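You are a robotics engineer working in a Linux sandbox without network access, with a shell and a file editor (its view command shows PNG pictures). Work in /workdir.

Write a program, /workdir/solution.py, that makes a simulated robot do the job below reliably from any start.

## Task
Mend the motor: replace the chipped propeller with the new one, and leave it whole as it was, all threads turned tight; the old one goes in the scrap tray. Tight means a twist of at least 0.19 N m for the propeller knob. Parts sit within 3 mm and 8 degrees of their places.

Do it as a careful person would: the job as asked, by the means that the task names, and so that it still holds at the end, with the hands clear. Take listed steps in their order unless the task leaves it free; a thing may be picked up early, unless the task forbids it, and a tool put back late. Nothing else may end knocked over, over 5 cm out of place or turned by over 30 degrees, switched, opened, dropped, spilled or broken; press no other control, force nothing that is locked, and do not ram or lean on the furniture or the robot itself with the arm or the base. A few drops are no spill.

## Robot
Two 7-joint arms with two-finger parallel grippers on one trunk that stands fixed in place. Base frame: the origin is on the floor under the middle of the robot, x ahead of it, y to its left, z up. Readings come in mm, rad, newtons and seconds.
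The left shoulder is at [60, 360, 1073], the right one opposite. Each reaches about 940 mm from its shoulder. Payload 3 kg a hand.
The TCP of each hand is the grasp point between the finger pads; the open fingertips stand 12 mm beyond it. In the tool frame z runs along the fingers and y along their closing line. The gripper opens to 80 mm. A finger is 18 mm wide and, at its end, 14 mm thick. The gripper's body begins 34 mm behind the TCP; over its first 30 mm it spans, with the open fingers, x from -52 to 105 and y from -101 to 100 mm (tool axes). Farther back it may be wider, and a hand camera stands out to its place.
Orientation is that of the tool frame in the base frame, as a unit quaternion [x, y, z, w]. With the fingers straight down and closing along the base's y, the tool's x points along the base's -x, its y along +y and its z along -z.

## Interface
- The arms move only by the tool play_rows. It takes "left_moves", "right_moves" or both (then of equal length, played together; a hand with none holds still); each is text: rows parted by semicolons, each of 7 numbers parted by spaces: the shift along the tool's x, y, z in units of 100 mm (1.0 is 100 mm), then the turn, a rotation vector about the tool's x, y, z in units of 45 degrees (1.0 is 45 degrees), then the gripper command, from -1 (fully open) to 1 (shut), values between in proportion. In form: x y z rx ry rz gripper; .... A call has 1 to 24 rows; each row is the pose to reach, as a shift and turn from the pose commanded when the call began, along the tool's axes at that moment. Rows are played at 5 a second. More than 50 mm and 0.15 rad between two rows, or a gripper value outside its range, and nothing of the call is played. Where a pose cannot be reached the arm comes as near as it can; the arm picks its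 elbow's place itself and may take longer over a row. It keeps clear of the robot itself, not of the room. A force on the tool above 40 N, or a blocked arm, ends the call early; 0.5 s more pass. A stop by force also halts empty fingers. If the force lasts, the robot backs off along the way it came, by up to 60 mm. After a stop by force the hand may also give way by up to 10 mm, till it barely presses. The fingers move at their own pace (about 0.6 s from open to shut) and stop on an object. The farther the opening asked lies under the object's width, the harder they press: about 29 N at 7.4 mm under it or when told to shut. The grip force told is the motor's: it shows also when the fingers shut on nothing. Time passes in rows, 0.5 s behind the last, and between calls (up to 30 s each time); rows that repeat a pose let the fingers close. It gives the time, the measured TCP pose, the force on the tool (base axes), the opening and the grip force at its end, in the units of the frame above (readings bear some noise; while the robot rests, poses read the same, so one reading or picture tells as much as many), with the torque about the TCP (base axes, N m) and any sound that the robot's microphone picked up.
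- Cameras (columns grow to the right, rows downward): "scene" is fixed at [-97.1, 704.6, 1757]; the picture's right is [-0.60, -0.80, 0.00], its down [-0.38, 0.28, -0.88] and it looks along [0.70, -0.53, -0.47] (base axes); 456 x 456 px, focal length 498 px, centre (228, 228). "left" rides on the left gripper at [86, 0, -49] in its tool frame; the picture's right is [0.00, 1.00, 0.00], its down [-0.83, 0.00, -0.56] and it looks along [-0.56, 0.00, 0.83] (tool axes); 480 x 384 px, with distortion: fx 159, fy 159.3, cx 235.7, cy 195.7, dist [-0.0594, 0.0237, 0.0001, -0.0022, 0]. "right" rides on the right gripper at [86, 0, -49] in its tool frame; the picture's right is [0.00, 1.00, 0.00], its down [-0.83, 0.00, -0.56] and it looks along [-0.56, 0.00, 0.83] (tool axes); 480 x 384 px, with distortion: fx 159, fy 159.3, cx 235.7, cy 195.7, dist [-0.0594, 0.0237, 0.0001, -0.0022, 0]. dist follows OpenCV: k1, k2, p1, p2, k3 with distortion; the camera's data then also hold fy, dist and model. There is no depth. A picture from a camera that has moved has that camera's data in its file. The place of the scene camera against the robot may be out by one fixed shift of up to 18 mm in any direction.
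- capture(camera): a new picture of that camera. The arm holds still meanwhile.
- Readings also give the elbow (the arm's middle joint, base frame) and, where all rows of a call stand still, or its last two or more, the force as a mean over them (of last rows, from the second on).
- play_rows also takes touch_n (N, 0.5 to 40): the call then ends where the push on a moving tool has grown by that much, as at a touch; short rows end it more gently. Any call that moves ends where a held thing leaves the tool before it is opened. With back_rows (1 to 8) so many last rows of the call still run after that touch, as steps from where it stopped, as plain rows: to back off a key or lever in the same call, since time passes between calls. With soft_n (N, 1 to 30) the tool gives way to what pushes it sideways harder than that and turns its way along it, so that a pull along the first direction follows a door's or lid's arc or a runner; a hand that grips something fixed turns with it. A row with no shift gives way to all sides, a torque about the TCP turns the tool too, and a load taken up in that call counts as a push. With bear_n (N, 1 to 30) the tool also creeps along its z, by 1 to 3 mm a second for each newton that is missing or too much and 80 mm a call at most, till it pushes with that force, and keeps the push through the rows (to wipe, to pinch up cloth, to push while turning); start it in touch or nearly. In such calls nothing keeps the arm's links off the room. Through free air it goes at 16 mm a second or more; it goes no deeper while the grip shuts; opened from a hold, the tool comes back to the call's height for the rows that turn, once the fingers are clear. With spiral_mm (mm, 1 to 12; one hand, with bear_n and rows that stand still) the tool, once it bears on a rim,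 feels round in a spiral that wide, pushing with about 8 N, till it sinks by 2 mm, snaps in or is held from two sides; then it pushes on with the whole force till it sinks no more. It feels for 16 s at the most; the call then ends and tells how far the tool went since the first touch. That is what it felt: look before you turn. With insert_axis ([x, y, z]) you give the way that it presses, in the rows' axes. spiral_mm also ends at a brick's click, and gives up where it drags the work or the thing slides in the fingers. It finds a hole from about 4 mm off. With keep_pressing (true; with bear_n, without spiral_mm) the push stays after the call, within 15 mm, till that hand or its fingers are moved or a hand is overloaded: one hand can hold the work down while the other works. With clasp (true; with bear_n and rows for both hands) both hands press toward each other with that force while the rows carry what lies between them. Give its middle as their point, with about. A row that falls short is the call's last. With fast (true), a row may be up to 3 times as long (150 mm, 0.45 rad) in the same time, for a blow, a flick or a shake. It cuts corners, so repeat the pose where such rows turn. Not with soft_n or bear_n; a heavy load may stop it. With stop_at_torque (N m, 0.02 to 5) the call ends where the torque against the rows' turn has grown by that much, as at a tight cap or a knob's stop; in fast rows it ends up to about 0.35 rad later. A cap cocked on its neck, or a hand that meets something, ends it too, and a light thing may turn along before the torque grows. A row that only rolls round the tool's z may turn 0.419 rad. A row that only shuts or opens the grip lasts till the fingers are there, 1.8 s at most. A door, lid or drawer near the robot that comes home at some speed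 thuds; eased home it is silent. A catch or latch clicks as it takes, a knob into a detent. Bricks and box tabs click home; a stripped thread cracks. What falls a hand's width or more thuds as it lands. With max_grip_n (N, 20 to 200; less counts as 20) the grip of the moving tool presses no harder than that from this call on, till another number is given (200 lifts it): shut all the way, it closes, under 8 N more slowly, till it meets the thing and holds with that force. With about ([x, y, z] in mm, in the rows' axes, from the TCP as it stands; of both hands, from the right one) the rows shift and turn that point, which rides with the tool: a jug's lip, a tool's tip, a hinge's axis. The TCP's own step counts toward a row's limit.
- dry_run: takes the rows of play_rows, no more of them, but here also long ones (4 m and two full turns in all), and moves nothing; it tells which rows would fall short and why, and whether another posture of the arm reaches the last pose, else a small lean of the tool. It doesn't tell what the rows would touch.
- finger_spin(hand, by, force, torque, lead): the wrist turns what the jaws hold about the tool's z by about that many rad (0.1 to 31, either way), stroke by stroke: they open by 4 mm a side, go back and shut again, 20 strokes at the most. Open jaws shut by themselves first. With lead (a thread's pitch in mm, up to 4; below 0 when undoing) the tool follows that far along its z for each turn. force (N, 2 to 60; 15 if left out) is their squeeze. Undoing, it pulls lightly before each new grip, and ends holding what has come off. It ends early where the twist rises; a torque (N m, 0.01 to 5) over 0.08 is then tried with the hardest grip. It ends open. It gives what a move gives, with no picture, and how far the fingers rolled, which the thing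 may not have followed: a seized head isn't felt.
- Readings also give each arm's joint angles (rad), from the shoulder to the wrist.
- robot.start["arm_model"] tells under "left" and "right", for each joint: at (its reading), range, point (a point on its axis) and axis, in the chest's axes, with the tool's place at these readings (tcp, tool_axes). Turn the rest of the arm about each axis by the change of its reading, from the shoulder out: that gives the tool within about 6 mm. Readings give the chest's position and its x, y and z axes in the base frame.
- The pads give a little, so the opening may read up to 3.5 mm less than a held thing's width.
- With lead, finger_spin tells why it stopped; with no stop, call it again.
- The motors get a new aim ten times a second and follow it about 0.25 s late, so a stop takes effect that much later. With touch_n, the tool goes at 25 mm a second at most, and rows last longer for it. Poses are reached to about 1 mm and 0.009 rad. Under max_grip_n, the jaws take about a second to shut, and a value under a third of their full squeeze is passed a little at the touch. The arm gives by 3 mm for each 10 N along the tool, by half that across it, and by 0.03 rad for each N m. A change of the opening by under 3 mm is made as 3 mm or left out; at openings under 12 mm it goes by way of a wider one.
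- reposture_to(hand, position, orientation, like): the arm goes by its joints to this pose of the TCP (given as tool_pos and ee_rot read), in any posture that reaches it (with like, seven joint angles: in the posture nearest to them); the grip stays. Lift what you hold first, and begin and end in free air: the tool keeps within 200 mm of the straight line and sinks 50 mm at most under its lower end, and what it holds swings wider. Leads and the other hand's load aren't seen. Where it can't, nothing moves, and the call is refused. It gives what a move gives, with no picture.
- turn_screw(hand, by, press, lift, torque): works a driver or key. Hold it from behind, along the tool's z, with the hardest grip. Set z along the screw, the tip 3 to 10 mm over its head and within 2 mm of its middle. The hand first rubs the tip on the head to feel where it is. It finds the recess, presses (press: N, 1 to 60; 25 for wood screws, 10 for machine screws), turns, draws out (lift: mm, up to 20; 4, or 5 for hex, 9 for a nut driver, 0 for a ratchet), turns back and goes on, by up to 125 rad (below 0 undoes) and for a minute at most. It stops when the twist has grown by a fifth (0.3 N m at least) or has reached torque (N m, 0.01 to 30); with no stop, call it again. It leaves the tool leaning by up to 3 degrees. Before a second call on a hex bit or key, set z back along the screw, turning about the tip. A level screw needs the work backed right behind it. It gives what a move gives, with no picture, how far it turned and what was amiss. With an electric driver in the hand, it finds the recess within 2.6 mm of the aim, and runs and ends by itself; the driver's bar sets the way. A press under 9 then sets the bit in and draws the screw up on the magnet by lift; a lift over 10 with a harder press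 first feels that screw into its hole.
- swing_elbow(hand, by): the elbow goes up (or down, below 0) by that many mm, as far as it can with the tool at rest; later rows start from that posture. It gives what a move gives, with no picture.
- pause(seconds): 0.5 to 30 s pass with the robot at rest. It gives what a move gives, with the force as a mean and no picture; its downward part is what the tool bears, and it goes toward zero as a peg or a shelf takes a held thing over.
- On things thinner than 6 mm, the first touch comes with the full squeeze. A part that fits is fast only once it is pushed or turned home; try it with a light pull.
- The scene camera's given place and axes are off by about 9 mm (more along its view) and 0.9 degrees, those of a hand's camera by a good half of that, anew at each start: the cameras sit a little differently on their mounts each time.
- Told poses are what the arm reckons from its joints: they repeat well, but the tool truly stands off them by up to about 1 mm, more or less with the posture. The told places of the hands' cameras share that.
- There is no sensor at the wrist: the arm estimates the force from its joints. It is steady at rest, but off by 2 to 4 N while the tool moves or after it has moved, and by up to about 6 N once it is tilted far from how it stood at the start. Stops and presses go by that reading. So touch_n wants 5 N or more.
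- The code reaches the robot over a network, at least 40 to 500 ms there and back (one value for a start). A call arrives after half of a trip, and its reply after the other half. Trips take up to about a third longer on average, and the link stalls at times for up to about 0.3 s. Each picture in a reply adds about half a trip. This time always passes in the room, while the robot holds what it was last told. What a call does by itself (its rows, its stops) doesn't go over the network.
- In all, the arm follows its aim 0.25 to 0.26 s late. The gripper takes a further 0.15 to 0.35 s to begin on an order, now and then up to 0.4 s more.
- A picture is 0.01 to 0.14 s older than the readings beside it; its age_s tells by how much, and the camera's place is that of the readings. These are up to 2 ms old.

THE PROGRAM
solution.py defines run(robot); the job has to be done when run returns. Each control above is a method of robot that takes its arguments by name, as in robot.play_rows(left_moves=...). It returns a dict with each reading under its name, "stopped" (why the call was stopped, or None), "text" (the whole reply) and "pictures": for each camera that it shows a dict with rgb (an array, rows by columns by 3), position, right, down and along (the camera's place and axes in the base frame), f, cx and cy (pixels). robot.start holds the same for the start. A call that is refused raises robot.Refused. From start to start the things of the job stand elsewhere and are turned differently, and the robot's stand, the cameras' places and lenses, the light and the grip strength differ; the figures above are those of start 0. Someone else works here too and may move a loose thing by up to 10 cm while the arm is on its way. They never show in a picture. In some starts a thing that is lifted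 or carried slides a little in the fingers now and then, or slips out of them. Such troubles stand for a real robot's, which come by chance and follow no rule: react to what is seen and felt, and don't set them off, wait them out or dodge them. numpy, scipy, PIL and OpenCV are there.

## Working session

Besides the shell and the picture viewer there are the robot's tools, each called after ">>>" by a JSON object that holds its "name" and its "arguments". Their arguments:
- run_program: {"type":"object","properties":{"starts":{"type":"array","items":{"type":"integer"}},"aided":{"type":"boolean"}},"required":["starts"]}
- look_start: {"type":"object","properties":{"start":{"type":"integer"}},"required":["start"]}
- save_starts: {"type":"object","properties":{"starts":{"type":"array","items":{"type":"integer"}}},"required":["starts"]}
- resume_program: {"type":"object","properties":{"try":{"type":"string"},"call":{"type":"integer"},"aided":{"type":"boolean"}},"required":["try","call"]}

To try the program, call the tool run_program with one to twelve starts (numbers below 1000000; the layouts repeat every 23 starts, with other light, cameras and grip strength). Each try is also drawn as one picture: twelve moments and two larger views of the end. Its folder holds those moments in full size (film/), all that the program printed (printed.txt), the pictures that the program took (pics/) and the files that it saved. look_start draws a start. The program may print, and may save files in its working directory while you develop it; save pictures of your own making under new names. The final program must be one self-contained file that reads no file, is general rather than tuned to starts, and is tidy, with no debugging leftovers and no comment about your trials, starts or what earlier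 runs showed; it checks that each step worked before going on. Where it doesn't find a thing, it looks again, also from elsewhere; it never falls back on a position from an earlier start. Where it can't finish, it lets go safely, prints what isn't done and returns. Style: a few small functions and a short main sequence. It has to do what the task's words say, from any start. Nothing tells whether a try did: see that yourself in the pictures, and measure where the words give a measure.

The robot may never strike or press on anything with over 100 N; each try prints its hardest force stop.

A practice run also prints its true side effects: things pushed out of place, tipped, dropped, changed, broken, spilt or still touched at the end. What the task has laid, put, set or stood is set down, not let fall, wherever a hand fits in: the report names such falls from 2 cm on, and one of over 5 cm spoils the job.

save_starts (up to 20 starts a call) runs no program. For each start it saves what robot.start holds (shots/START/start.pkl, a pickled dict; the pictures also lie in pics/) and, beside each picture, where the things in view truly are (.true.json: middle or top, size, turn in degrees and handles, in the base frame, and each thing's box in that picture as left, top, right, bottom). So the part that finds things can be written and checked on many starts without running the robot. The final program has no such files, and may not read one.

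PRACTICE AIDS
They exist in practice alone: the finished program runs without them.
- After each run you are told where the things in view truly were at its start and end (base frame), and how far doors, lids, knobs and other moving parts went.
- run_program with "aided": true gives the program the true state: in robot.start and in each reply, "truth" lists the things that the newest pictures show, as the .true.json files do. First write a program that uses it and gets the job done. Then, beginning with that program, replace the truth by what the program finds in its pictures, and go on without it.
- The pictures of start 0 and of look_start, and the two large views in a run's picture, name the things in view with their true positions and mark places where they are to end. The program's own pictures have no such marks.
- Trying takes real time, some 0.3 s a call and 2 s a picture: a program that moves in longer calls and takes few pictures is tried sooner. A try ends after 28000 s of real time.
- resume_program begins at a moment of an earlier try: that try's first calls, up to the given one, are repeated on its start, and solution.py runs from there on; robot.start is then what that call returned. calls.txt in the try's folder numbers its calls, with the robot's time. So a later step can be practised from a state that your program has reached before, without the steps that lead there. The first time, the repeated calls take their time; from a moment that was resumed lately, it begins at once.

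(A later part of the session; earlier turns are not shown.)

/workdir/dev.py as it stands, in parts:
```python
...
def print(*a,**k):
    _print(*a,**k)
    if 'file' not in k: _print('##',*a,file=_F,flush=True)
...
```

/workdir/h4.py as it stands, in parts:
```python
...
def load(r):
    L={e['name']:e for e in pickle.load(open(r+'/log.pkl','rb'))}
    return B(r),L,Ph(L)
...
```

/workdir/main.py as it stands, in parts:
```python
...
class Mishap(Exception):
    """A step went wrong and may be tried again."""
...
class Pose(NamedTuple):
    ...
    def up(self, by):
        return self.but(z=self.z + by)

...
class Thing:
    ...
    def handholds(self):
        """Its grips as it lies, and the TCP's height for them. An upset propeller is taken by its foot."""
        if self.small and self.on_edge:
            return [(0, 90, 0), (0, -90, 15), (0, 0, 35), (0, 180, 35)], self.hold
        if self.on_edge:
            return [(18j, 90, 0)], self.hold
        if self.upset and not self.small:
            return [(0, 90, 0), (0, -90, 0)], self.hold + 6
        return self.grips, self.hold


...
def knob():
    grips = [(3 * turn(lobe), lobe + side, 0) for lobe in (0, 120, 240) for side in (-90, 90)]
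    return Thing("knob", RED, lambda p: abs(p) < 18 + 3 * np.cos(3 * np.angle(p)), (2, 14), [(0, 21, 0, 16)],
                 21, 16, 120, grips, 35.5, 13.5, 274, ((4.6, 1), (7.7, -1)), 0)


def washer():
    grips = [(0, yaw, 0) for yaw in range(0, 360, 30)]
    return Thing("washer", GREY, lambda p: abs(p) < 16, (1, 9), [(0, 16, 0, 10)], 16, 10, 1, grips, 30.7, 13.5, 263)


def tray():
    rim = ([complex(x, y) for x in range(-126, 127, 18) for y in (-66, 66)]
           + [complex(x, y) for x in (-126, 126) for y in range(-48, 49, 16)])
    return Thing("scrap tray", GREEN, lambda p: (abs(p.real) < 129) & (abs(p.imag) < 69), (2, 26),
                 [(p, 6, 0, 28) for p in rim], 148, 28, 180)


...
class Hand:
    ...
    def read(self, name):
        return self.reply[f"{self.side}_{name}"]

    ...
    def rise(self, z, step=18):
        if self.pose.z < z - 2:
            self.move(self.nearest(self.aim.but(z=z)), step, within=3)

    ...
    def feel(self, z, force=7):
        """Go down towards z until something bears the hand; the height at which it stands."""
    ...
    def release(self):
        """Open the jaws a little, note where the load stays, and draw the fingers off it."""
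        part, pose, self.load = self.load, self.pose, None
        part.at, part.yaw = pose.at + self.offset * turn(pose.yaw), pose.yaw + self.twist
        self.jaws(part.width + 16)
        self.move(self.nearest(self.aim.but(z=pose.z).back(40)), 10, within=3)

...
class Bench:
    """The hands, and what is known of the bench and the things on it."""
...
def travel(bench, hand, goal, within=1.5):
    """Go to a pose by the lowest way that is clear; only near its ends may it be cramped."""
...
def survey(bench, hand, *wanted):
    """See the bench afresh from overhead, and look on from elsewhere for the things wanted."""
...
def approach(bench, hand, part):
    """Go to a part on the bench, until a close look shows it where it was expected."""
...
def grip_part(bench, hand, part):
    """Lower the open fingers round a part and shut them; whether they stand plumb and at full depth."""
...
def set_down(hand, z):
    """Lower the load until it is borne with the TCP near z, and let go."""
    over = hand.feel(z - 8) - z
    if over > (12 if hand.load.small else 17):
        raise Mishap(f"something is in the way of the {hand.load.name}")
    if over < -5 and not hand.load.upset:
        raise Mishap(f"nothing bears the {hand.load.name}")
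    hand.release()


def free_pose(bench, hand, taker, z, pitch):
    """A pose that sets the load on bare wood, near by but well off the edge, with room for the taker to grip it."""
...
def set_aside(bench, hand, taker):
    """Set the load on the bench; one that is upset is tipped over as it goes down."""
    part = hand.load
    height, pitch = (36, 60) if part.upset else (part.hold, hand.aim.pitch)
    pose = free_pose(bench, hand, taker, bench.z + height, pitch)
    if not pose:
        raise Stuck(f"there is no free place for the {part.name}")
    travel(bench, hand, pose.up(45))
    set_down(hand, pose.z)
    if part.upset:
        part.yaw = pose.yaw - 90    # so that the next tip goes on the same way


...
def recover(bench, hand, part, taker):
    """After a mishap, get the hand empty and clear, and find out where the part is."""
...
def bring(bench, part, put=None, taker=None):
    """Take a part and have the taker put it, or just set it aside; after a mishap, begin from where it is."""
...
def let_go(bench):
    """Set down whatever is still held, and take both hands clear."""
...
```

```bash
cd /workdir && cat x3.py; echo ------; cat dev.py; echo -----; cat mk2.sh t2.sh; ls
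```

```text
_sd = set_down
def set_down(hand, z):
    hand.feel(z - 8); hand.release(); globals()['set_down'] = _sd


def run(robot):
    b = Bench(robot)
    b.z, b.shaft, b.yaw = 740.2985509094033, (699.317644234693+126.74778214389951j), 6.0
    for h, m in zip(b.hands, [[2.230021667338877, 2.852370736856195, -0.5535975589460417, -0.0016972343171831068, -0.0033106753403392523, -0.002719783579284813], [-3.984199074098772, 3.237841083684626, -5.524348097301209, 0.002332956106495455, -0.009486043223761278, -0.00434166613059452]]): h.mount[:] = m
    b.tray.at, b.tray.yaw = 610-101j, -96
    b.old.at, b.old.yaw = 612-100j, -92
    b.new.at, b.new.yaw = 694+454j, -25
    b.knob.at, b.washer.at = 592+299j, 531+275j
    b.new.fallen = True
    b.worker.opening = 0
    try:
        recover(b, b.worker, b.new, b.worker)
        b.new.handholds = lambda: ([(18j, -90, 0)], 33)
        for _ in range(3):
            try:
                take(b, b.worker, b.new); break
            except Mishap as m:
                print(m); recover(b, b.worker, b.new, b.worker)
        set_aside(b, b.worker, b.worker)
        del b.new.handholds
        survey(b, b.worker, b.new)
        print("inverted")
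        bring(b, b.new, fit_propeller)
        print("all done")
    except (Mishap, Stuck, robot.Refused) as trouble:
        print("Stopped", trouble)
------


# ================= practice logging (not in the final program)
import pickle as _pk, sys as _sys, traceback as _tb, time as _tm
_LOG=[]; _F=open('trace.txt','w'); _T={}; _B=[]
def _p(*a): print(*a,file=_F,flush=True)
def _c(p): return 'None' if p is None else f'({p.real:.1f},{p.imag:.1f})'
def _tr(name):
    t=[v for k,v in _T.items() if name in k]
    return f"T{t[0].get('centre',t[0].get('top'))} y{t[0]['yaw']} t{t[0].get('tilt')}" if t else ''
class _Proxy:
    def __init__(s,r): s.r=r; s.start=r.start; s.Refused=r.Refused; s.n=0; s.last=r.start
    def __getattr__(s,name):
        def f(**kw):
            rep=getattr(s.r,name)(**kw); s.n+=1
            for t in rep.get('truth') or []: _T[t['name']]=t
            st=[fr.name for fr in _tb.extract_stack() if fr.name in globals() and fr.name[0]!='_' and fr.name not in('run','bring')]
            who='/'.join(st[-2:])
            if name=='dry_run': _p(s.n,who,rep['text']); return rep
            if name=='capture':
                _LOG.append(dict(name=f'{s.n}',who=who,side=kw['camera'],pic=rep['pictures'][kw['camera']],truth=rep.get('truth'),rep={k:v for k,v in s.last.items() if k!='pictures'}))
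                _p(s.n,who,'capture',kw['camera']); return rep
            s.last=rep; h=kw.get('hand') or ('left' if 'left_moves' in kw else 'right')
            y,pi,ro=(Rotation.from_quat(rep[h+'_ee_rot'])*Pose(0,0).axes()).as_euler('ZYX',degrees=True)
            ex=[l[:130] for l in rep['text'].split('\n') if not l.startswith(('left_','right_','chest','clock','left joints','right joints','stops so far','head pan'))]
            ex=['touch' if 'changed by as much' in l else l for l in ex]
            ld=[x.load for x in _B[0].hands if x.side==h][0] if _B else None
            _p(s.n,who,h[0],f"t{rep['clock']:.0f}",rep[h+'_tool_pos'],f"y{y:.1f}"+(f' p{pi:.0f}' if abs(pi)>1.5 else '')+(f' r{ro:.0f}' if abs(ro)>1.5 else ''),'F',rep[h+'_force'],'Tz',rep[h+'_ft_torque'][2],'w',rep[h+'_width'],rep[h+'_grasp_force'],' '.join(f'{k}={v}' for k,v in kw.items() if k in('touch_n','bear_n','spiral_mm','stop_at_torque','torque')),ex or '',_tr(ld.name) if ld else _tr('knob') if name=='finger_spin' else '')
            return rep
        return f
def _wrap(name,say):
    f=globals()[name]
    def _g(*a,**k):
        del _S[:],_SB[:]
        r=f(*a,**k); _p('  >',name,say(r,*a)); return r
    globals()[name]=_g
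_S=[]; _SB=[]; _SA=[]
_mo=match_outline
def match_outline(*a,**k):
    r=_mo(*a,**k); _S.append(round(float(r[0]),2)); return r
_mb=match_bore
def match_bore(*a,**k):
    r=_mb(*a,**k); _SA.append(round(float(r[0]),2)); return r
def _st(t): return f'{_c(t.at)} y{t.yaw:.1f}'+' EDGE'*bool(t.on_edge)+' UPSET'*bool(t.upset)+' '+_tr(t.name)
_wrap('locate',lambda r,b,ph,t,near,span,*a:f'{t.name} {r} n{len(ph)} s{span} {_S[1::2]} {_st(t)}')
_wrap('inspect',lambda r,b,h,t:f'{t.name} {r} bore {_SA[-1-(t is b.knob):]} {_st(t)}')
_wrap('spot_motor',lambda r,b:f'{_c(b.shaft)} {b.z} {b.worker.side} {_tr("chipped")}')
_wrap('sight_knob',lambda r,b,h,*a:f'{h.side} n={r} {_c(b.shaft)} {b.z:.1f} mount {h.mount[:3].round(1)} {np.degrees(h.mount[3:]).round(2)} res {[round(float(np.linalg.norm(project(p.picture,h.mount,b.shaft,b.z+290)-u)),2) for p,u in h.sights]}')
_wrap('find_things',lambda r,b:f'{_c(b.shaft)} z {b.z:.1f} old {b.old.yaw} knob {b.knob.yaw} {_tr("chipped")}')
_wrap('see_hole',lambda r,h:f'bore {_SA[-1]:.2f} offset {_c(r)} {_tr(h.load.name)}')
_wrap('probe',lambda r,b,t,*a:f'{t.name} proud {t.proud:.1f}')
_wrap('hover',lambda r,b,h,t:f'{t.name} {_c(r.at)} y{r.yaw:.0f} p{r.pitch} gap {b.clearance(h,[r],40,but=t)[0]:.0f}')
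_bi=Bench.__init__
def _init(s,r): _bi(s,r); _B.append(s)
Bench.__init__=_init
_print=print
def print(*a,**k):
    _print(*a,**k)
    if 'file' not in k: _print('##',*a,file=_F,flush=True)
_run=run
def run(robot):
    try: _run(_Proxy(robot))
    finally:
        b=_B[0]; _p('cpu',_tm.process_time())
        for e in _LOG: e['mount']=([h.mount for h in b.hands if h.side==e['side']]+[np.zeros(6)])[0]
        _pk.dump(_LOG,open('log.pkl','wb'))
        _pk.dump(dict(z=b.z,shaft=b.shaft,yaw=b.yaw,area=b.area,room=b.room,worker=b.worker.side,mounts=[h.mount for h in b.hands]),open('bench.pkl','wb'))
-----
#!/bin/bash
cat main.py dev.py > solution.py && python3 -m py_compile solution.py && python3 -m pyflakes main.py 2>/dev/null; true
grep -v -e 'lookouts' -e 'locate scrap' -e 'locate chipped' -e 'locate knob' -e 'locate washer' -e look_down -e capture runs/$1/trace.txt | sed -e 's/F \[[^]]*\] Tz [-0-9.]* //' -e 's/\.0\([],]\)/\1/g' -e 's/new propeller//' | cut -c1-140 | grep -e '>' -e '##' -e 'set_down' -e 'grip_part.*touch' | head -${2:-40}
__pycache__
c1.pkl
c1.py
c2.py
c3.py
c4.py
c5.py
c6.py
c7.py
c8.py
c9.py
cl.py
dev.py
e1.py
e2.py
e3.py
e4.py
e5.py
e6.py
e7.py
e8.py
ed.py
ev.py
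g1.py
g2.py
g3.py
g4.py
g5.py
h1.py
h10.py
h11.py
h12.py
h2.py
h3.py
h4.py
h5.py
h6.py
h7.py
h8.py
h9.py
lib0.py
main.py
main_v1.py
main_v2.py
main_v3.py
main_v4.py
main_v5.py
main_v6.py
main_v7.py
main_v8.py
main_v9.py
mk.sh
mk2.sh
mp.py
pics
pr.sh
runs
s1.py
s2.py
s3.py
s4.py
s5.py
s6.py
s7.py
sh2.py
shots
show.py
sl.py
solution.py
start0
summ.py
t2.sh
tr.sh
trace.txt
v
vis0.py
x1.py
x2.py
x3.py
```

```bash
cd /workdir && sed -i 's/height, pitch = (36, 60) if part.upset/height, pitch = (26, 55) if part.upset/' main.py && cat main.py x3.py dev.py > solution.py && python3 -m py_compile solution.py && grep -n "(26, 55)" main.py
```

```text
855:    height, pitch = (26, 55) if part.upset else (part.hold, hand.aim.pitch)
```

>>> {"name": "resume_program", "arguments": {"try": "022_start59", "call": 217, "aided": true}}

```text
start 59: the program ran to its end; ended at 940 s after 140 calls; force stops 0; side effects: none; picture: runs/037_start59/film.png
truly, at the start (base frame, mm): new propeller middle [694.0, 454.0, 760.0], turned -25.0 degrees; anode washer middle [699.0, 127.0, 1008.0], turned -84.0 degrees; propeller knob middle [700.0, 124.0, 1022.0], turned -84.0 degrees; chipped propeller middle [699.0, 127.0, 983.0], turned -84.0 degrees; scrap tray top [610.0, -101.0, 744.0], turned -96.0 degrees
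truly, at the end (base frame, mm): new propeller middle [699.0, 127.0, 983.0], turned 96.0 degrees; anode washer middle [531.0, 275.0, 745.0], turned -107.0 degrees; propeller knob middle [592.0, 299.0, 748.0], turned -2.0 degrees; chipped propeller middle [612.0, -100.0, 764.0], turned -92.0 degrees; scrap tray top [610.0, -101.0, 744.0], turned -96.0 degrees; scrap tray middle [610.0, -101.0, 754.0], turned -96.0 degrees
inverted
Trying again: something is in the way of the new propeller.
Trying again: the new propeller has slid in the fingers.
all done
```

```bash
cd /workdir && grep -v -e 'lookouts' -e 'locate scrap' -e 'locate chipped' -e 'locate knob' -e 'locate washer' -e look_down -e capture -e travel runs/037_start59/trace.txt | sed -e 's/Tz [-0-9.]* //' -e 's/\.0\([],]\)/\1/g' -e 's/new propeller//' | cut -c1-190 | head -90
```

```text
1 recover l t651 [746, 252.9, 1120.7] y0.2 F [-1, -0.2, 0.7] w 70.9 0.2   
  > locate  False n2 s600 [0.29, 0.61] (694,454.0) y-25.0 T[659, 416, 769] y-48.0 t88
  > locate  True n3 s600 [0.36, 0.63] (660.8,419.7) y-113.0 EDGE UPSET T[659, 416, 769] y-48.0 t88
  > locate  True n1 s102 [0.03, 0.87] (657.2,416.7) y-50.0 EDGE UPSET T[659, 416, 769] y-48.0 t88
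  > hover  (671.4,428.7) y-140 p-5 gap 86
15 take/grip_part l t681 [671.5, 428.5, 813.7] y-140.1 p-5 F [2.9, 0.8, -0.4] w 70.9 0.0   
16 take/grip_part l t684 [671.5, 429, 773.5] y-140.1 p-5 F [0.3, 0, 1.1] w 70.9 0.0 touch_n=7  
17 take/grip_part l t685 [671.5, 429, 773.6] y-140.1 p-5 F [0.3, 0.2, 1.1] w 55.4 32.7   
18 take l t687 [671.1, 428.4, 813] y-140.1 p-5 F [-1, 2.2, -3.9] w 55.4 33.3   T[658, 416, 808] y-47.0 t88
23 set_aside/set_down l t699 [581.6, 386.5, 788.7] y65.8 p55 F [2.1, 0.8, 0.5] w 55.4 33.4 touch_n=7 ['touch'] T[583, 392, 770] y154.0 t148
24 set_aside/set_down l t700 [581.9, 386, 788.7] y65.7 p55 F [2.3, 1.1, -2] w 55.4 33.3 touch_n=7 ['touch'] T[584, 391, 770] y154.0 t148
25 set_aside/set_down l t701 [581.9, 386, 788.7] y65.9 p55 F [2.2, 0.8, -1.6] w 70.4 0.0   
26 set_aside/set_down l t703 [594.7, 415.7, 812] y65.7 p55 F [-1, -2, -1.8] w 70.4 0.0   
  > locate  True n2 s600 [0.68, 0.6] (587,404.7) y-31.1 T[584, 391, 770] y154.0 t148
  > locate  True n1 s102 [0.8, 0.7] (590.6,409.7) y-30.1 T[584, 391, 770] y154.0 t148
## inverted
  > hover  (590.6,409.7) y-30 p0 gap 45
  > locate  True n1 s0 [0.76] (594,408.1) y-28.1 T[584, 391, 770] y154.0 t148
  > inspect  True bore [0.49] (592.6,408.1) y-24.3 UPSET T[584, 391, 770] y154.0 t148
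  > hover  (593.7,410.6) y-114 p-25 gap 76
37 take/grip_part l t728 [593, 410.3, 821.9] y-114.2 p-25 F [0.9, 0.8, -3] w 70.9 0.1   
38 take/grip_part l t731 [593.5, 410.6, 782] y-114.2 p-25 F [1.9, 1.5, 2.5] w 70.9 0.0 touch_n=7  
39 take/grip_part l t732 [593.6, 410.5, 782] y-114.2 p-25 F [2.4, 1.4, 2.4] w 55.4 33.5   
40 take l t734 [592.7, 410.4, 821.8] y-114.2 p-25 F [-0.8, 1.4, -5.1] w 55.4 33.0   T[592, 408, 800] y142.0 t180
43 set_aside/set_down l t743 [694.5, 458.5, 786.7] y66.6 p55 F [1, -1.1, -2.2] w 55.4 33.6 touch_n=7 ['touch'] T[686, 440, 780] y-26.0 t99
44 set_aside/set_down l t744 [694.3, 458.1, 786.4] y66.6 p55 F [2, 0.4, -2.5] w 55.4 33.6 touch_n=7 ['touch'] T[686, 439, 780] y-26.0 t99
## Trying again: something is in the way of the .
45 recover l t746 [693.8, 458.4, 817.9] y66.2 p55 F [-1.3, 0.6, -3.4] w 55.4 33.7   T[686, 439, 812] y-25.0 t99
47 set_aside/set_down l t752 [580.4, 537.4, 786.9] y65.7 p55 F [1.2, -0.6, -0.9] w 55.4 33.0 touch_n=7 ['touch'] T[572, 518, 781] y-26.0 t99
48 set_aside/set_down l t753 [580.4, 536.5, 784.6] y66.2 p55 F [1, 1, -2.6] w 55.4 32.9 touch_n=7 ['touch'] T[572, 518, 779] y-26.0 t97
49 set_aside/set_down l t754 [580.3, 536.5, 783.2] y66.2 p55 F [1.4, 0, -1.8] w 55.4 33.2 touch_n=7 ['touch'] T[572, 518, 778] y-26.0 t97
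50 set_aside/set_down l t755 [580.2, 536.2, 782.4] y66.2 p55 F [0.1, 1.4, -2.2] w 55.4 33.0 touch_n=7 ['touch'] T[571, 518, 778] y-26.0 t96
51 set_aside/set_down l t756 [580.1, 536.2, 782.6] y65.6 p55 F [0.7, 1.7, 0] w 70.6 0.1   
52 set_aside/set_down l t758 [593.2, 567.3, 805.7] y66.1 p55 F [0.8, 0.5, -3.1] w 70.6 0.0   
  > locate  False n2 s600 [0.27, 0.43] (581.2,538.6) y-23.8 UPSET T[574, 520, 769] y-24.0 t88
  > locate  False n3 s600 [0.24, 0.55] (581.2,538.6) y-23.8 UPSET T[574, 520, 769] y-24.0 t88
  > locate  False n4 s600 [0.29, 0.58] (581.2,538.6) y-23.8 UPSET T[574, 520, 769] y-24.0 t88
  > locate  True n5 s600 [0.29, 0.74] (572.2,524.7) y-29.8 EDGE UPSET T[574, 520, 769] y-24.0 t88
  > locate  True n1 s102 [0.03, 0.8] (572.2,521.1) y-25.8 EDGE UPSET T[574, 520, 769] y-24.0 t88
  > hover  (579.8,536.8) y64 p-5 gap 130
71 take/grip_part l t801 [579.1, 537.5, 814] y64.5 p-5 F [-0.9, 2.1, -0.8] w 70.9 0.0   
72 take/grip_part l t804 [579.4, 537.7, 773.9] y64.4 p-5 F [1.3, 0.4, 3.2] w 70.9 0.1 touch_n=7  
73 take/grip_part l t806 [579.4, 537.8, 774] y64.4 p-5 F [-0.5, 0.3, 3.2] w 55.4 32.9   
74 take l t807 [578.9, 537.1, 813.7] y64.4 p-5 F [-0.7, 2.5, -3.3] w 55.4 32.9   T[571, 520, 808] y-24.0 t88
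76 set_aside/set_down l t812 [675.4, 350.8, 796.2] y66.0 p55 F [1.5, -0.7, -4.5] w 55.4 33.3 touch_n=7 ['touch'] T[670, 338, 809] y-20.0 t28
77 set_aside/set_down l t814 [675.9, 351.4, 776.8] y66.2 p55 F [-0.9, 0.4, -2.7] w 55.4 32.3 touch_n=7 ['touch'] T[671, 339, 790] y-20.0 t28
78 set_aside/set_down l t816 [675.6, 351.4, 758.4] y66.1 p55 F [1.4, 0.6, -1.4] w 55.4 33.2 touch_n=7  T[670, 339, 771] y-20.0 t28
79 set_aside/set_down l t818 [675.9, 351.7, 758.8] y65.6 p55 F [1.2, 1.4, -1.6] w 70.4 0.0   
80 set_aside/set_down l t819 [689, 381.8, 781.8] y65.6 p55 F [-1.1, -1.2, -3.5] w 70.4 0.1   
  > locate  True n2 s600 [0.67, 0.64] (680.8,366.7) y-22.8 T[684, 366, 760] y-21.0 t0
  > locate  True n1 s102 [0.88, 0.63] (682.9,366.7) y-20.8 T[684, 366, 760] y-21.0 t0
  > hover  (682.9,366.7) y-21 p0 gap 44
  > locate  True n1 s0 [0.91] (686.2,364.5) y-18.8 T[684, 366, 760] y-21.0 t0
  > inspect  True bore [0.61] (683.3,365.9) y-21.0 T[684, 366, 760] y-21.0 t0
  > hover  (683.3,365.9) y-21 p0 gap 44
92 take/grip_part l t844 [683.7, 365.8, 813.8] y-21.1 F [-1.6, 2, 0.9] w 70.9 0.2   
93 take/grip_part l t847 [683.1, 366.1, 773.8] y-21.0 F [-1.8, -0.3, 0.3] w 70.9 0.1 touch_n=7  
94 take/grip_part l t849 [683.1, 366.1, 773.8] y-21.0 F [-1.8, -0.4, 0.4] w 54.0 35.5   
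  > see_hole bore 0.75 offset (0.4,-0.0) T[684, 366, 760] y-21.0 t0
96 take l t850 [683.3, 366.3, 813.9] y-21.1 F [-1, 1.4, -1.8] w 54.0 34.7   T[684, 367, 800] y-21.0 t0
  > see_hole bore 0.34 offset (-9.4,0.6) T[699, 126, 1062] y-84.0 t0
## Trying again: the  has slid in the fingers.
101 recover l t858 [698.1, 126.8, 1088.6] y-84.2 F [-0.4, 3.2, -3.9] w 53.8 34.7   T[698, 127, 1070] y-84.0 t0
102 recover l t859 [697.4, 126.7, 1080.1] y-84.2 F [0, 1.8, -0.5] w 53.8 34.8   T[698, 126, 1062] y-84.0 t0
105 set_aside/set_down l t869 [535.7, 396.8, 777.9] y-114.2 F [-0.4, 2.8, 0.5] w 53.8 35.0 touch_n=7 ['touch'] T[535, 397, 760] y-114.0 t0
106 set_aside/set_down l t870 [536.1, 396.9, 777.9] y-114.2 F [0.7, 1.7, 0.2] w 53.8 34.9 touch_n=7 ['touch'] T[536, 397, 760] y-114.0 t0
107 set_aside/set_down l t872 [536.1, 396.9, 777.8] y-114.2 F [0.5, 1.6, 0.1] w 69.8 0.2   
108 set_aside/set_down l t873 [535.5, 396.8, 818.2] y-114.3 F [-1.3, 0.4, -1.3] w 69.8 0.1   
  > locate  True n2 s600 [0.85, 0.58] (535.8,396.7) y-113.3 T[536, 397, 760] y-114.0 t0
  > locate  True n1 s102 [0.89, 0.7] (535.8,398.2) y-113.3 T[536, 397, 760] y-114.0 t0
  > hover  (535.8,398.2) y67 p0 gap 53
  > locate  True n1 s0 [0.9] (536.4,398.7) y-112.3 T[536, 397, 760] y-114.0 t0
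  > inspect  True bore [0.7] (535,395.8) y-114.0 T[536, 397, 760] y-114.0 t0
  > hover  (535,395.8) y66 p0 gap 50
119 take/grip_part l t896 [534.2, 395.6, 813.5] y65.8 F [-0.8, 3, -2.4] w 70.9 0.1   
120 take/grip_part l t899 [534.5, 396, 773.4] y65.8 F [-0.7, -0.7, -0.8] w 70.9 0.0 touch_n=7  
121 take/grip_part l t900 [534.5, 396.1, 773.3] y65.8 F [-0.7, -0.6, 0.2] w 54.0 28.9   
  > see_hole bore 0.69 offset (0.9,0.4) T[535, 397, 760] y-114.0 t0
123 take l t902 [533.6, 395.8, 812.9] y65.8 F [0.3, 0.6, -1.9] w 54.0 28.9   T[534, 397, 800] y-114.0 t0
  > see_hole bore 0.51 offset (-1.3,0.7) T[699, 127, 1067] y96.0 t0
128 slide_on/onto_shaft l t911 [699, 125.7, 1072.4] y-84.2 F [1.4, 0.6, 0] w 54.0 28.4   T[699, 125, 1059] y96.0 t0
129 slide_on/onto_shaft l t913 [699.3, 126.4, 1057.4] y-84.2 F [0.1, 0.7, -2.7] w 54.0 28.0 touch_n=7 ['touch'] T[700, 126, 1044] y96.0 t1
130 slide_on/onto_shaft l t914 [698.8, 126.7, 1049.3] y-84.2 F [-1.1, 3.8, -1.6] w 54.0 28.3 touch_n=7 ['touch'] T[699, 127, 1036] y96.0 t1
131 slide_on/onto_shaft l t916 [699.1, 126.8, 1047.2] y-84.2 F [-0.5, 4.2, -1] w 54.0 28.2 touch_n=7 ['touch'] T[699, 127, 1034] y96.0 t1
132 slide_on/onto_shaft l t917 [699, 127, 1045.7] y-84.1 F [0, 2.5, -3.1] w 54.0 28.4 touch_n=7 ['touch'] T[699, 127, 1032] y96.0 t1
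133 slide_on/onto_shaft l t928 [699.2, 127.4, 996.8] y-84.2 F [0.8, 0.7, 0.6] w 54.0 27.9 bear_n=28 spiral_mm=4 ['the left tool went since the first touch: [0.2, 0.5, -48.6]', 'stopped in ro
134 fit_propeller/slide_on l t929 [699.2, 127.4, 996.8] y-84.2 F [0.1, 0.9, 0.7] w 70.0 0.0   
135 fit_propeller/slide_on l t930 [699.4, 127.5, 1036.9] y-84.2 F [-0.2, 0.8, -2.3] w 70.0 0.1   
136 slide_on/probe l t931 [699.7, 126.5, 1036.9] y-84.2 F [-0.6, 0.3, -3.2] w 70.0 0.0   
137 slide_on/probe l t933 [699.5, 126.5, 1036.6] y-84.2 F [-0.6, 0.4, -1.2] w 17.5 0.0   
```

```bash
cd /workdir && sed -i 's/height, pitch = (26, 55) if part.upset/height, pitch = (26 if part.on_edge else 36, 55) if part.upset/' main.py && cat > x4.py <<'E'


def run(robot):
    b = Bench(robot)
    b.z, b.shaft, b.yaw = 740.2985509094033, (699.317644234693+126.74778214389951j), 6.0
    for h, m in zip(b.hands, [[2.230021667338877, 2.852370736856195, -0.5535975589460417, -0.0016972343171831068, -0.0033106753403392523, -0.002719783579284813], [-3.984199074098772, 3.237841083684626, -5.524348097301209, 0.002332956106495455, -0.009486043223761278, -0.00434166613059452]]): h.mount[:] = m
    b.tray.at, b.tray.yaw = 610-101j, -96
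    b.old.at, b.old.yaw = 612-100j, -92
    b.new.at, b.new.yaw = 694+454j, -25
    b.knob.at, b.washer.at = 592+299j, 531+275j
    b.new.fallen = True
    b.worker.opening = 0
    h = b.worker
    try:
        recover(b, h, b.new, h)
        bring(b, b.new)
        for part in (b.new, b.knob, b.washer, b.new, b.knob, b.new):
            print("UPSETTING", part.name)
            try:
                approach(b, h, part)
                part.upset = part.fallen = True
                if not part.small:
                    part.handholds = lambda: ([(0, 90, 0), (0, -90, 0)], 46)
                grip_part(b, h, part)
                h.rise(h.pose.z + 40, 10)
                pose = free_pose(b, h, h, b.z + (24 if part.small else 44), 60)
                travel(b, h, pose.up(45))
                h.feel(pose.z - 4)
                h.release()
            except Mishap as m:
                print("upsetting:", m); recover(b, h, part, h)
            part.__dict__.pop("handholds", None)
            survey(b, h, part)
            print("RIGHTING", part.name, part.on_edge)
            bring(b, part)
        print("all done")
    except (Mishap, Stuck, robot.Refused) as trouble:
        print("Stopped", trouble)
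E
cat main.py x4.py dev.py > solution.py && python3 -m py_compile solution.py && grep -n "26 if" main.py
```

```text
855:    height, pitch = (26 if part.on_edge else 36, 55) if part.upset else (part.hold, hand.aim.pitch)
```

>>> {"name": "resume_program", "arguments": {"try": "022_start59", "call": 217, "aided": true}}

```text
start 59: the program ran to its end; ended at 1861 s after 557 calls; force stops 1, the hardest at 40 N; side effects: none; picture: runs/038_start59/film.png
truly, at the start (base frame, mm): new propeller middle [694.0, 454.0, 760.0], turned -25.0 degrees; anode washer middle [699.0, 127.0, 1008.0], turned -84.0 degrees; propeller knob middle [700.0, 124.0, 1022.0], turned -84.0 degrees; chipped propeller middle [699.0, 127.0, 983.0], turned -84.0 degrees; scrap tray top [610.0, -101.0, 744.0], turned -96.0 degrees
truly, at the end (base frame, mm): new propeller middle [516.0, 498.0, 769.0], turned -110.0 degrees; anode washer middle [548.0, 277.0, 745.0], turned -11.0 degrees; propeller knob middle [551.0, 201.0, 748.0], turned 156.0 degrees; chipped propeller middle [612.0, -100.0, 764.0], turned -92.0 degrees; scrap tray top [610.0, -101.0, 744.0], turned -96.0 degrees
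UPSETTING new propeller
RIGHTING new propeller True
UPSETTING knob
RIGHTING knob True
UPSETTING washer
RIGHTING washer True
Trying again: the washer slipped out of the fingers.
UPSETTING new propeller
upsetting: the new propeller slipped out of the fingers
RIGHTING new propeller False
UPSETTING knob
upsetting: the left hand fell short
RIGHTING knob True
Trying again: the knob slipped out of the fingers.
UPSETTING new propeller
RIGHTING new propeller True
Trying again: the left hand can't get at the new propeller.
Trying again: the left hand can't get at the new propeller.
Trying again: the left hand can't get at the new propeller.
Trying again: the right hand can't get at the new propeller.
Trying again: the right hand can't get at the new propeller.
Trying again: the left hand can't get at the new propeller.
Trying again: the right hand can't get at the new propeller.
Trying again: the right hand can't get at the new propeller.
Trying again: the left hand can't get at the new propeller.
Trying again: the right hand can't get at the new propeller.
Trying again: the left hand can't get at the new propeller.
Trying again: the right hand can't get at the new propeller.
Trying again: the left hand can't get at the new propeller.
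Trying again: the right hand can't get at the new propeller.
Trying again: the left hand can't get at the new propeller.
Trying again: the right hand can't get at the new propeller.
Stopped too many tries with the new propeller
```

```bash
cd /workdir && grep -e '##' -e 'set_down.*touch_n' -e 'hover  *[a-z]' -e 'n1 s102' -e 'n1 s21' -e 'n1 s16' -e 'stopped' runs/038_start59/trace.txt | grep -v "hover/" | sed -e 's/F \[[^]]*\] Tz [-0-9.]* //' -e 's/\.0\([],]\)/\1/g' -e 's/new propeller/new/' -e 's/set_aside.set_down/sd/' | cut -c1-150 | head -105; grep -n -B3 -A3 'above 40\|by force\|stopped' runs/038_start59/trace.txt | cut -c1-260 | head -30
```

```text
  > locate new True n1 s102 [0.03, 0.87] (659.3,413.2) y-50.0 EDGE UPSET T[659, 416, 769] y-48.0 t88
  > hover new (672.7,424.4) y40 p-5 gap 54
20 sd l t693 [549.2, 412.3, 758.5] y65.7 p55 w 55.3 33.2 touch_n=7  T[544, 401, 771] y-21.0 t31
  > locate new True n1 s102 [0.89, 0.65] (567.9,438.2) y-37.0 T[569, 437, 760] y-38.0 t0
  > hover new (567.9,438.2) y-37 p0 gap 83
  > hover new (569.3,436.8) y-38 p0 gap 82
37 take/grip_part l t726 [569.9, 436.3, 772.6] y-37.9 w 54.0 27.9  ['stopped in row 1 (left hand): the force on the tool passed its limit at 40 N (the
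41 sd l t735 [692.6, 337.1, 772.6] y-114.1 w 54.0 35.1 touch_n=7 ['touch'] T[693, 338, 760] y-114.0 t0
42 sd l t736 [692.7, 337, 772.6] y-114.1 w 54.0 34.8 touch_n=7 ['touch'] T[693, 338, 760] y-114.0 t0
## UPSETTING new
  > hover new (693.3,337.6) y-114 p0 gap 23
  > hover new (690.2,338.8) y-24 p-25 gap 34
  > locate new True n1 s102 [0.18, 0.79] (742.9,315.3) y14.6 EDGE UPSET T[742, 317, 769] y13.0 t88
## RIGHTING new True
  > hover new (747,299.5) y-75 p-15 gap 29
78 sd l t816 [642.4, 376.5, 758.8] y36.4 p55 w 55.3 34.0 touch_n=7  T[631, 369, 776] y129.0 t27
  > locate new True n1 s102 [0.9, 0.68] (640.8,391.7) y-64.0 T[640, 392, 760] y116.0 t0
  > hover new (640.8,391.7) y-64 p0 gap 45
  > hover new (640.2,392.1) y-64 p0 gap 45
98 sd l t857 [532.4, 425.1, 773.6] y-53.5 w 54.0 34.8 touch_n=7 ['touch'] T[532, 426, 760] y126.0 t0
99 sd l t858 [532.3, 425.1, 773.6] y-53.5 w 54.0 35.1 touch_n=7 ['touch'] T[532, 426, 760] y126.0 t0
## UPSETTING knob
  > hover knob (587.8,293.4) y-29 p0 gap 8
  > hover knob (585,296.9) y-31 p-25 gap -3
  > locate knob True n1 s21 [0.58, 0.96] (729.3,456.1) y185.2 EDGE UPSET T[725, 457, 754] y-174.0 t90
## RIGHTING knob True
  > hover knob (729.3,456.7) y-85 p-5 gap 25
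138 sd l t944 [687.4, 381.7, 758.7] y66.1 p55 w 37.3 34.7 touch_n=7  T[690, 381, 758] y-51.0 t30
  > locate knob True n1 s21 [0.99, 0.7] (691.5,390.1) y-66.1 T[692, 387, 748] y-66.0 t0
  > hover knob (693.3,392.6) y-36 p0 gap 39
  > hover knob (692.5,391.3) y-37 p0 gap 39
161 sd l t993 [554.4, 202.2, 753.9] y-53.9 w 35.5 20.8 touch_n=7 ['touch'] T[553, 198, 748] y-83.0 t0
162 sd l t994 [555.3, 202.3, 754] y-53.8 w 35.5 20.9 touch_n=7 ['touch'] T[553, 198, 748] y-83.0 t0
## UPSETTING washer
  > hover washer (530.5,273.9) y-63 p0 gap 23
  > hover washer (529.8,272.8) y56 p-25 gap 14
  > locate washer True n1 s16 [0.22, 0.95] (655.2,456.1) y156.7 EDGE UPSET T[654, 456, 756] y-23.0 t90
## RIGHTING washer True
  > hover washer (655.4,456.6) y-113 p-5 gap 32
199 set_aside/travel l t1070 [664.4, 433, 800.4] y-57.4 p14 w 7.7 0.0  ['stopped in row 9 (left hand): the held thing left the tool; the commanded pos
## Trying again: the washer slipped out of the fingers.
  > locate washer True n1 s16 [0.95, 0.58] (653.9,484.5) y155.5 T[653, 485, 745] y18.0 t180
  > hover washer (653.9,484.5) y-24 p0 gap 24
  > hover washer (652.7,484.5) y-25 p0 gap 23
220 sd l t1113 [548, 276.6, 753.5] y-54.0 w 31.3 20.9 touch_n=7 ['touch'] T[548, 277, 745] y-11.0 t180
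221 sd l t1114 [548, 276.7, 753.5] y-54.0 w 31.3 20.9 touch_n=7 ['touch'] T[548, 277, 745] y-11.0 t180
## UPSETTING new
  > hover new (532.3,429.1) y-57 p0 gap 111
  > hover new (534.1,427.7) y-144 p-25 gap 93
234 travel l t1138 [580.6, 397.2, 830.2] y-74.2 w 43.4 0.1  ['stopped in row 10 (left hand): the held thing left the tool; the commanded pose is now t
## upsetting: the new slipped out of the fingers
  > locate new True n1 s102 [0.89, 0.64] (572.9,468.2) y7.3 T[572, 469, 760] y-173.0 t0
  > locate new True n1 s102 [0.89, 0.7] (572.9,468.2) y7.3 T[572, 469, 760] y-173.0 t0
## RIGHTING new False
  > hover new (572.9,468.2) y7 p0 gap 102
  > hover new (571.3,468.4) y7 p0 gap 101
258 sd l t1188 [634.8, 316.4, 773.7] y-24.0 w 53.8 34.9 touch_n=7 ['touch'] T[635, 316, 760] y156.0 t0
259 sd l t1189 [634.3, 316.4, 773.7] y-24.0 w 53.8 34.5 touch_n=7 ['touch'] T[635, 316, 760] y156.0 t0
## UPSETTING knob
  > hover knob (555.1,201.3) y-55 p0 gap 18
  > hover knob (553.8,204.6) y-54 p-25 gap 10
## upsetting: the left hand fell short
  > locate knob True n1 s21 [0.55, 0.97] (701.5,349.5) y-23.7 EDGE UPSET T[703, 349, 754] y-23.0 t90
  > locate knob True n1 s21 [0.55, 0.97] (701.2,349.8) y-23.7 EDGE UPSET T[703, 349, 754] y-23.0 t90
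## RIGHTING knob True
  > hover knob (701.4,350.4) y-114 p-5 gap 18
314 sd l t1314 [622.3, 435.1, 757.9] y35.8 p55 w 37.3 35.1 touch_n=7  T[621, 438, 756] y152.0 t30
  > locate knob True n1 s21 [1, 0.71] (630.8,438.6) y-94.0 T[627, 441, 748] y145.0 t0
  > hover knob (628.3,440.3) y-124 p0 gap 35
  > hover knob (627.2,440.6) y-125 p0 gap 35
332 take l t1354 [627.3, 440.3, 793.2] y-125.2 w 32.0 0.1  ['stopped in row 5 (left hand): the held thing left the tool; the commanded pose is now the
## Trying again: the knob slipped out of the fingers.
  > locate knob True n1 s21 [0.99, 0.71] (621.8,435.2) y-101.0 T[618, 438, 748] y138.0 t0
  > hover knob (624.7,436.2) y-71 p0 gap 21
  > hover knob (623.1,436.8) y-72 p0 gap 23
355 sd l t1402 [555.2, 202.2, 753.9] y-54.2 w 35.5 20.9 touch_n=7 ['touch'] T[551, 202, 748] y156.0 t0
356 sd l t1403 [555.7, 202.1, 753.8] y-54.1 w 35.5 21.1 touch_n=7 ['touch'] T[551, 201, 748] y156.0 t0
## UPSETTING new
  > hover new (632.9,315.9) y-25 p0 gap 28
  > hover new (635.8,318.9) y-114 p-25 gap 58
  > locate new True n1 s102 [0.53, 0.88] (517.9,499.7) y68.7 EDGE UPSET T[516, 498, 769] y-110.0 t88
## RIGHTING new True
## Trying again: the left hand can't get at the new.
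  > locate new True n1 s102 [0.53, 0.89] (517.9,499.7) y66.7 EDGE UPSET T[516, 498, 769] y-110.0 t88
## Trying again: the left hand can't get at the new.
  > locate new True n1 s102 [0.52, 0.89] (519.3,501.1) y68.7 EDGE UPSET T[516, 498, 769] y-110.0 t88
## Trying again: the left hand can't get at the new.
  > locate new True n1 s102 [0.53, 0.87] (517.9,501.7) y66.7 EDGE UPSET T[516, 498, 769] y-110.0 t88
## Trying again: the right hand can't get at the new.
  > locate new True n1 s102 [0.19, 0.83] (522.9,505.3) y66.7 EDGE UPSET T[516, 498, 769] y-110.0 t88
## Trying again: the right hand can't get at the new.
  > locate new True n1 s102 [0.18, 0.85] (524.9,507.4) y66.7 EDGE UPSET T[516, 498, 769] y-110.0 t88
## Trying again: the left hand can't get at the new.
  > locate new True n1 s102 [0.53, 0.88] (517.9,500.3) y68.7 EDGE UPSET T[516, 498, 769] y-110.0 t88
## Trying again: the right hand can't get at the new.
  > locate new True n1 s102 [0.18, 0.85] (524.3,506.7) y66.7 EDGE UPSET T[516, 498, 769] y-110.0 t88
## Trying again: the right hand can't get at the new.
  > locate new True n1 s102 [0.18, 0.84] (524.3,506.1) y66.7 EDGE UPSET T[516, 498, 769] y-110.0 t88
## Trying again: the left hand can't get at the new.
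  > locate new True n1 s102 [0.53, 0.89] (517.9,500.3) y68.7 EDGE UPSET T[516, 498, 769] y-110.0 t88
## Trying again: the right hand can't get at the new.
  > locate new True n1 s102 [0.2, 0.83] (522.9,508.2) y66.7 EDGE UPSET T[516, 498, 769] y-110.0 t88
## Trying again: the left hand can't get at the new.
  > locate new True n1 s102 [0.53, 0.9] (517.9,500.3) y68.7 EDGE UPSET T[516, 498, 769] y-110.0 t88
## Trying again: the right hand can't get at the new.
52-  > hover new propeller (569.3,436.8) y-38 p0 gap 82
53-35 take/grip_part l t722 [569.7, 437.0, 812.7] y-37.9 F [0.0, 1.7, -1.3] Tz 0.19 w 70.9 0.1   
54-36 take/grip_part l t725 [569.9, 436.2, 772.6] y-37.9 F [-1.5, 0.9, 1.2] Tz -0.01 w 70.9 0.0 touch_n=7  
55:37 take/grip_part l t726 [569.9, 436.3, 772.6] y-37.9 F [-0.7, 2.3, 1.3] Tz 0.01 w 54.0 27.9  ['stopped in row 1 (left hand): the force on the tool passed its limit at 40 N (the readings are from after the stop); the commanded'] 
56-38 take/see_hole capture left
57-  > see_hole bore 0.72 offset (0.8,0.3) T[569.0, 437.0, 760.0] y-38.0 t0
58-39 take l t728 [569.7, 436.5, 813.0] y-37.9 F [1.0, 1.0, -2.5] Tz -0.04 w 54.0 35.0   T[569.0, 437.0, 800.0] y-38.0 t0
--
278-196 take/grip_part l t1064 [654.6, 456.4, 754.1] y-113.8 p-5 F [0.3, 2.4, 1.6] Tz -0.07 w 47.9 0.1 touch_n=7  
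279-197 take/grip_part l t1066 [654.6, 456.4, 753.9] y-113.8 p-5 F [0.2, 2.4, 1.5] Tz -0.06 w 31.0 34.7   
280-198 take l t1067 [654.9, 457.0, 794.3] y-113.8 p-5 F [-0.6, 2.0, -1.5] Tz 0.11 w 31.0 34.9   T[654.0, 456.0, 796.0] y-23.0 t90
281:199 set_aside/travel l t1070 [664.4, 433.0, 800.4] y-57.4 p14 F [0.1, 2.0, 1.0] Tz 0.18 w 7.7 0.0  ['stopped in row 9 (left hand): the held thing left the tool; the commanded pose is now the measured one'] T[653.0, 485.0, 745.0] y17.0 t179
282-## Trying again: the washer slipped out of the fingers.
283-200 recover l t1071 [664.6, 433.0, 799.8] y-57.5 p14 F [-1.0, 0.3, 2.7] Tz 0.11 w 47.7 0.0   
284-201 lookouts/travel l t1076 [552.1, 282.6, 1119.8] y0.1 F [1.4, 1.5, -1.6] Tz 0.04 w 47.7 0.1   
--
330-231 grip_part l t1131 [533.7, 427.8, 790.2] y-143.7 p-24 F [1.7, -0.1, 2.1] Tz 0.13 w 70.9 0.0 touch_n=7  
331-232 grip_part l t1133 [533.7, 427.9, 789.8] y-143.7 p-24 F [1.3, 0.6, 2.0] Tz 0.2 w 53.3 34.3   
332-233  l t1135 [533.0, 427.7, 830.1] y-143.7 p-24 F [-1.0, 0.6, -1.2] Tz 0.39 w 53.3 35.1   T[531.0, 426.0, 800.0] y126.0 t0
333:234 travel l t1138 [580.6, 397.2, 830.2] y-74.2 F [-0.7, 1.1, 0.1] Tz 0.33 w 43.4 0.1  ['stopped in row 10 (left hand): the held thing left the tool; the commanded pose is now the measured one'] T[572.0, 469.0, 760.0] y-173.0 t0
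334-## upsetting: the new propeller slipped out of the fingers
335-235 recover l t1139 [580.5, 396.8, 830.2] y-74.3 F [-0.1, 1.3, 0.1] Tz 0.31 w 71.5 0.0   
336-236 lookouts/travel l t1143 [552.0, 282.1, 1120.2] y-0.1 F [-1.1, 2.6, -1.7] Tz 0.34 w 71.5 0.0   
--
478-330 take/grip_part l t1353 [627.7, 440.4, 753.9] y-125.2 F [0.1, 0.9, 0.3] Tz 0.2 w 35.5 20.9   
479-331 take/see_hole capture left
480-  > see_hole bore 0.59 offset (-0.6,3.0) T[627.0, 441.0, 748.0] y145.0 t0
481:332 take l t1354 [627.3, 440.3, 793.2] y-125.2 F [-2.9, 0.8, -1.1] Tz 0.22 w 32.0 0.1  ['stopped in row 5 (left hand): the held thing left the tool; the commanded pose is now the measured one'] T[618.0, 438.0, 748.0] y138.0 t0
482-## Trying again: the knob slipped out of the fingers.
483-333 recover l t1356 [627.3, 440.3, 793.3] y-125.2 F [-3.0, 0.9, -0.9] Tz 0.22 w 52.0 0.0   
```

```bash
cd /workdir && python3 - <<'E'
s=open('main.py').read()
def rep(a,b):
    global s
    assert s.count(a)==1,a
    s=s.replace(a,b)
rep("(26 if part.on_edge else 36, 55)","(26, 55)")
rep("return [(18j, 90, 0)], self.hold","return [(18j, 90, 0), (18j, -90, 40)], self.hold")
rep('''    over = hand.feel(z - 8) - z
    if over > (12 if hand.load.small else 17):
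        raise Mishap(f"something is in the way of the {hand.load.name}")
    if over < -5 and not hand.load.upset:
        raise Mishap(f"nothing bears the {hand.load.name}")
''','''    part, over = hand.load, hand.feel(z - 8) - z
    if over > (12 if part.small else 30 if part.upset else 17):
        raise Mishap(f"something is in the way of the {part.name}")
    if over < -5 and not part.upset:
        raise Mishap(f"nothing bears the {part.name}")
''')
open('main.py','w').write(s)
E
grep -n -B14 "can't get at" runs/038_start59/trace.txt | head -20 | cut -c1-150; wc -l runs/038_start59/calls.txt; sed -n '1,2p;590,602p' runs/038_start59/calls.txt | cut -c1-110
```

```text
546-  > locate scrap tray True n2 s0 [0.8] (610.0,-101.0) y-96.0 T[610.0, -101.0, 754.0] y-96.0 t0
547-  > locate chipped propeller True n2 s0 [0.79] (610.5,-101.5) y-91.0 T[612.0, -100.0, 764.0] y-92.0 t0
548-  > locate knob True n2 s0 [0.89] (553.7,198.8) y-84.1 T[551.0, 201.0, 748.0] y156.0 t0
549-  > locate washer True n2 s0 [0.94] (547.6,276.5) y121.8 T[548.0, 277.0, 745.0] y-11.0 t180
550-  > locate new propeller False n2 s600 [0.2, 0.27] (543.4,485.9) y65.7 UPSET T[516.0, 498.0, 769.0] y-110.0 t88
551-380 lookouts/travel l t1454 [442.2, 99.8, 1120.9] y-0.1 F [0.5, 3.3, -0.5] Tz 0.08 w 79.6 0.1   
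552-381 survey/lookouts capture left
553-  > locate new propeller True n3 s600 [0.25, 0.79] (519.3,508.2) y64.7 EDGE UPSET T[516.0, 498.0, 769.0] y-110.0 t88
554-382 look_down/travel l t1460 [606.3, 509.4, 1080.3] y-0.1 F [-0.8, 0.3, -1.5] Tz 0.25 w 79.6 0.2   
555-383 see_landing/look_down capture left
556-  > locate new propeller True n1 s102 [0.53, 0.88] (517.9,499.7) y68.7 EDGE UPSET T[516.0, 498.0, 769.0] y-110.0 t88
557-384 look_down/travel l t1465 [603.8, 499.7, 849.8] y-0.2 F [2.7, 0.6, 1.3] Tz 0.21 w 79.6 0.0   
558-385 see_landing/look_down capture left
559-## RIGHTING new propeller True
560:## Trying again: the left hand can't get at the new propeller.
--
564-389 survey/lookouts capture left
565-  > locate scrap tray True n2 s0 [0.81] (610.0,-98.9) y-96.0 T[610.0, -101.0, 754.0] y-96.0 t0
566-  > locate chipped propeller True n2 s0 [0.8] (610.5,-100.0) y-92.0 T[612.0, -100.0, 764.0] y-92.0 t0
567-  > locate knob True n2 s0 [0.91] (553.1,199.1) y-85.1 T[551.0, 201.0, 748.0] y156.0 t0
774 runs/038_start59/calls.txt
1 1.2 s play_rows
2 2.5 s play_rows
590 1437.2 s play_rows
591 1438.2 s play_rows
592 1443.0 s play_rows
593 1444.3 s play_rows
594 1444.4 s capture
595 1447.0 s play_rows
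596 1447.1 s capture
597 1454.2 s play_rows
598 1454.2 s capture
599 1460.5 s play_rows
600 1460.5 s capture
601 1465.2 s play_rows
602 1465.3 s capture
```

```bash
cd /workdir && cat > x5.py <<'E'


def run(robot):
    b = Bench(robot)
    b.z, b.shaft, b.yaw = 740.2985509094033, (699.317644234693+126.74778214389951j), 6.0
    b.lobe = -84
    for h, m in zip(b.hands, [[2.230021667338877, 2.852370736856195, -0.5535975589460417, -0.0016972343171831068, -0.0033106753403392523, -0.002719783579284813], [-3.984199074098772, 3.237841083684626, -5.524348097301209, 0.002332956106495455, -0.009486043223761278, -0.00434166613059452]]): h.mount[:] = m
    b.tray.at, b.tray.yaw = 610-101j, -96
    b.old.at, b.old.yaw = 612-100j, -92
    b.new.at, b.new.yaw = 540+480j, -25
    b.knob.at, b.washer.at = 551+201j, 548+277j
    b.new.fallen = True
    h = b.worker
    try:
        survey(b, h, b.new)
        bring(b, b.new, fit_propeller)
        bring(b, b.washer, fit_washer)
        part = b.knob
        print("UPSETTING", part.name)
        try:
            approach(b, h, part)
            part.upset = part.fallen = True
            grip_part(b, h, part)
            h.rise(h.pose.z + 40, 10)
            set_aside(b, h, h)
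        except Mishap as m:
            print("upsetting:", m); recover(b, h, part, h)
        survey(b, h, part)
        print("RIGHTING", part.name, part.on_edge)
        bring(b, part, fit_knob)
        print("all done")
    except (Mishap, Stuck, robot.Refused) as trouble:
        print("Stopped", trouble)
    let_go(b)
E
cat main.py x5.py dev.py > solution.py && python3 -m py_compile solution.py
```

```text
(no output)
```

>>> {"name": "resume_program", "arguments": {"try": "038_start59", "call": 602, "aided": true}}

```text
start 59: the program ran to its end; ended at 2304 s after 314 calls; force stops 5, the hardest at 67 N; side effects: prop knob on the floor; picture: runs/039_start59/film.png
truly, at the start (base frame, mm): new propeller middle [694.0, 454.0, 760.0], turned -25.0 degrees; anode washer middle [699.0, 127.0, 1008.0], turned -84.0 degrees; propeller knob middle [700.0, 124.0, 1022.0], turned -84.0 degrees; chipped propeller middle [699.0, 127.0, 983.0], turned -84.0 degrees; scrap tray top [610.0, -101.0, 744.0], turned -96.0 degrees
truly, at the end (base frame, mm): new propeller middle [700.0, 127.0, 983.0], turned -84.0 degrees; propeller knob middle [404.0, 38.0, 8.0], turned 35.0 degrees; chipped propeller middle [612.0, -100.0, 764.0], turned -92.0 degrees; scrap tray top [610.0, -101.0, 744.0], turned -96.0 degrees
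UPSETTING knob
RIGHTING knob True
Trying again: the knob has slid in the fingers.
Trying again: the knob slipped out of the fingers.
Trying again: the left hand can't get at the knob.
Trying again: the right hand can't get at the knob.
Trying again: the right hand can't get at the knob.
Trying again: the left hand can't get at the knob.
Trying again: the right hand can't get at the knob.
Trying again: the right hand can't get at the knob.
Trying again: the left hand can't get at the knob.
Trying again: the right hand can't get at the knob.
Trying again: the left hand can't get at the knob.
Trying again: the right hand can't get at the knob.
Trying again: the left hand can't get at the knob.
Stopped too many tries with the knob
```

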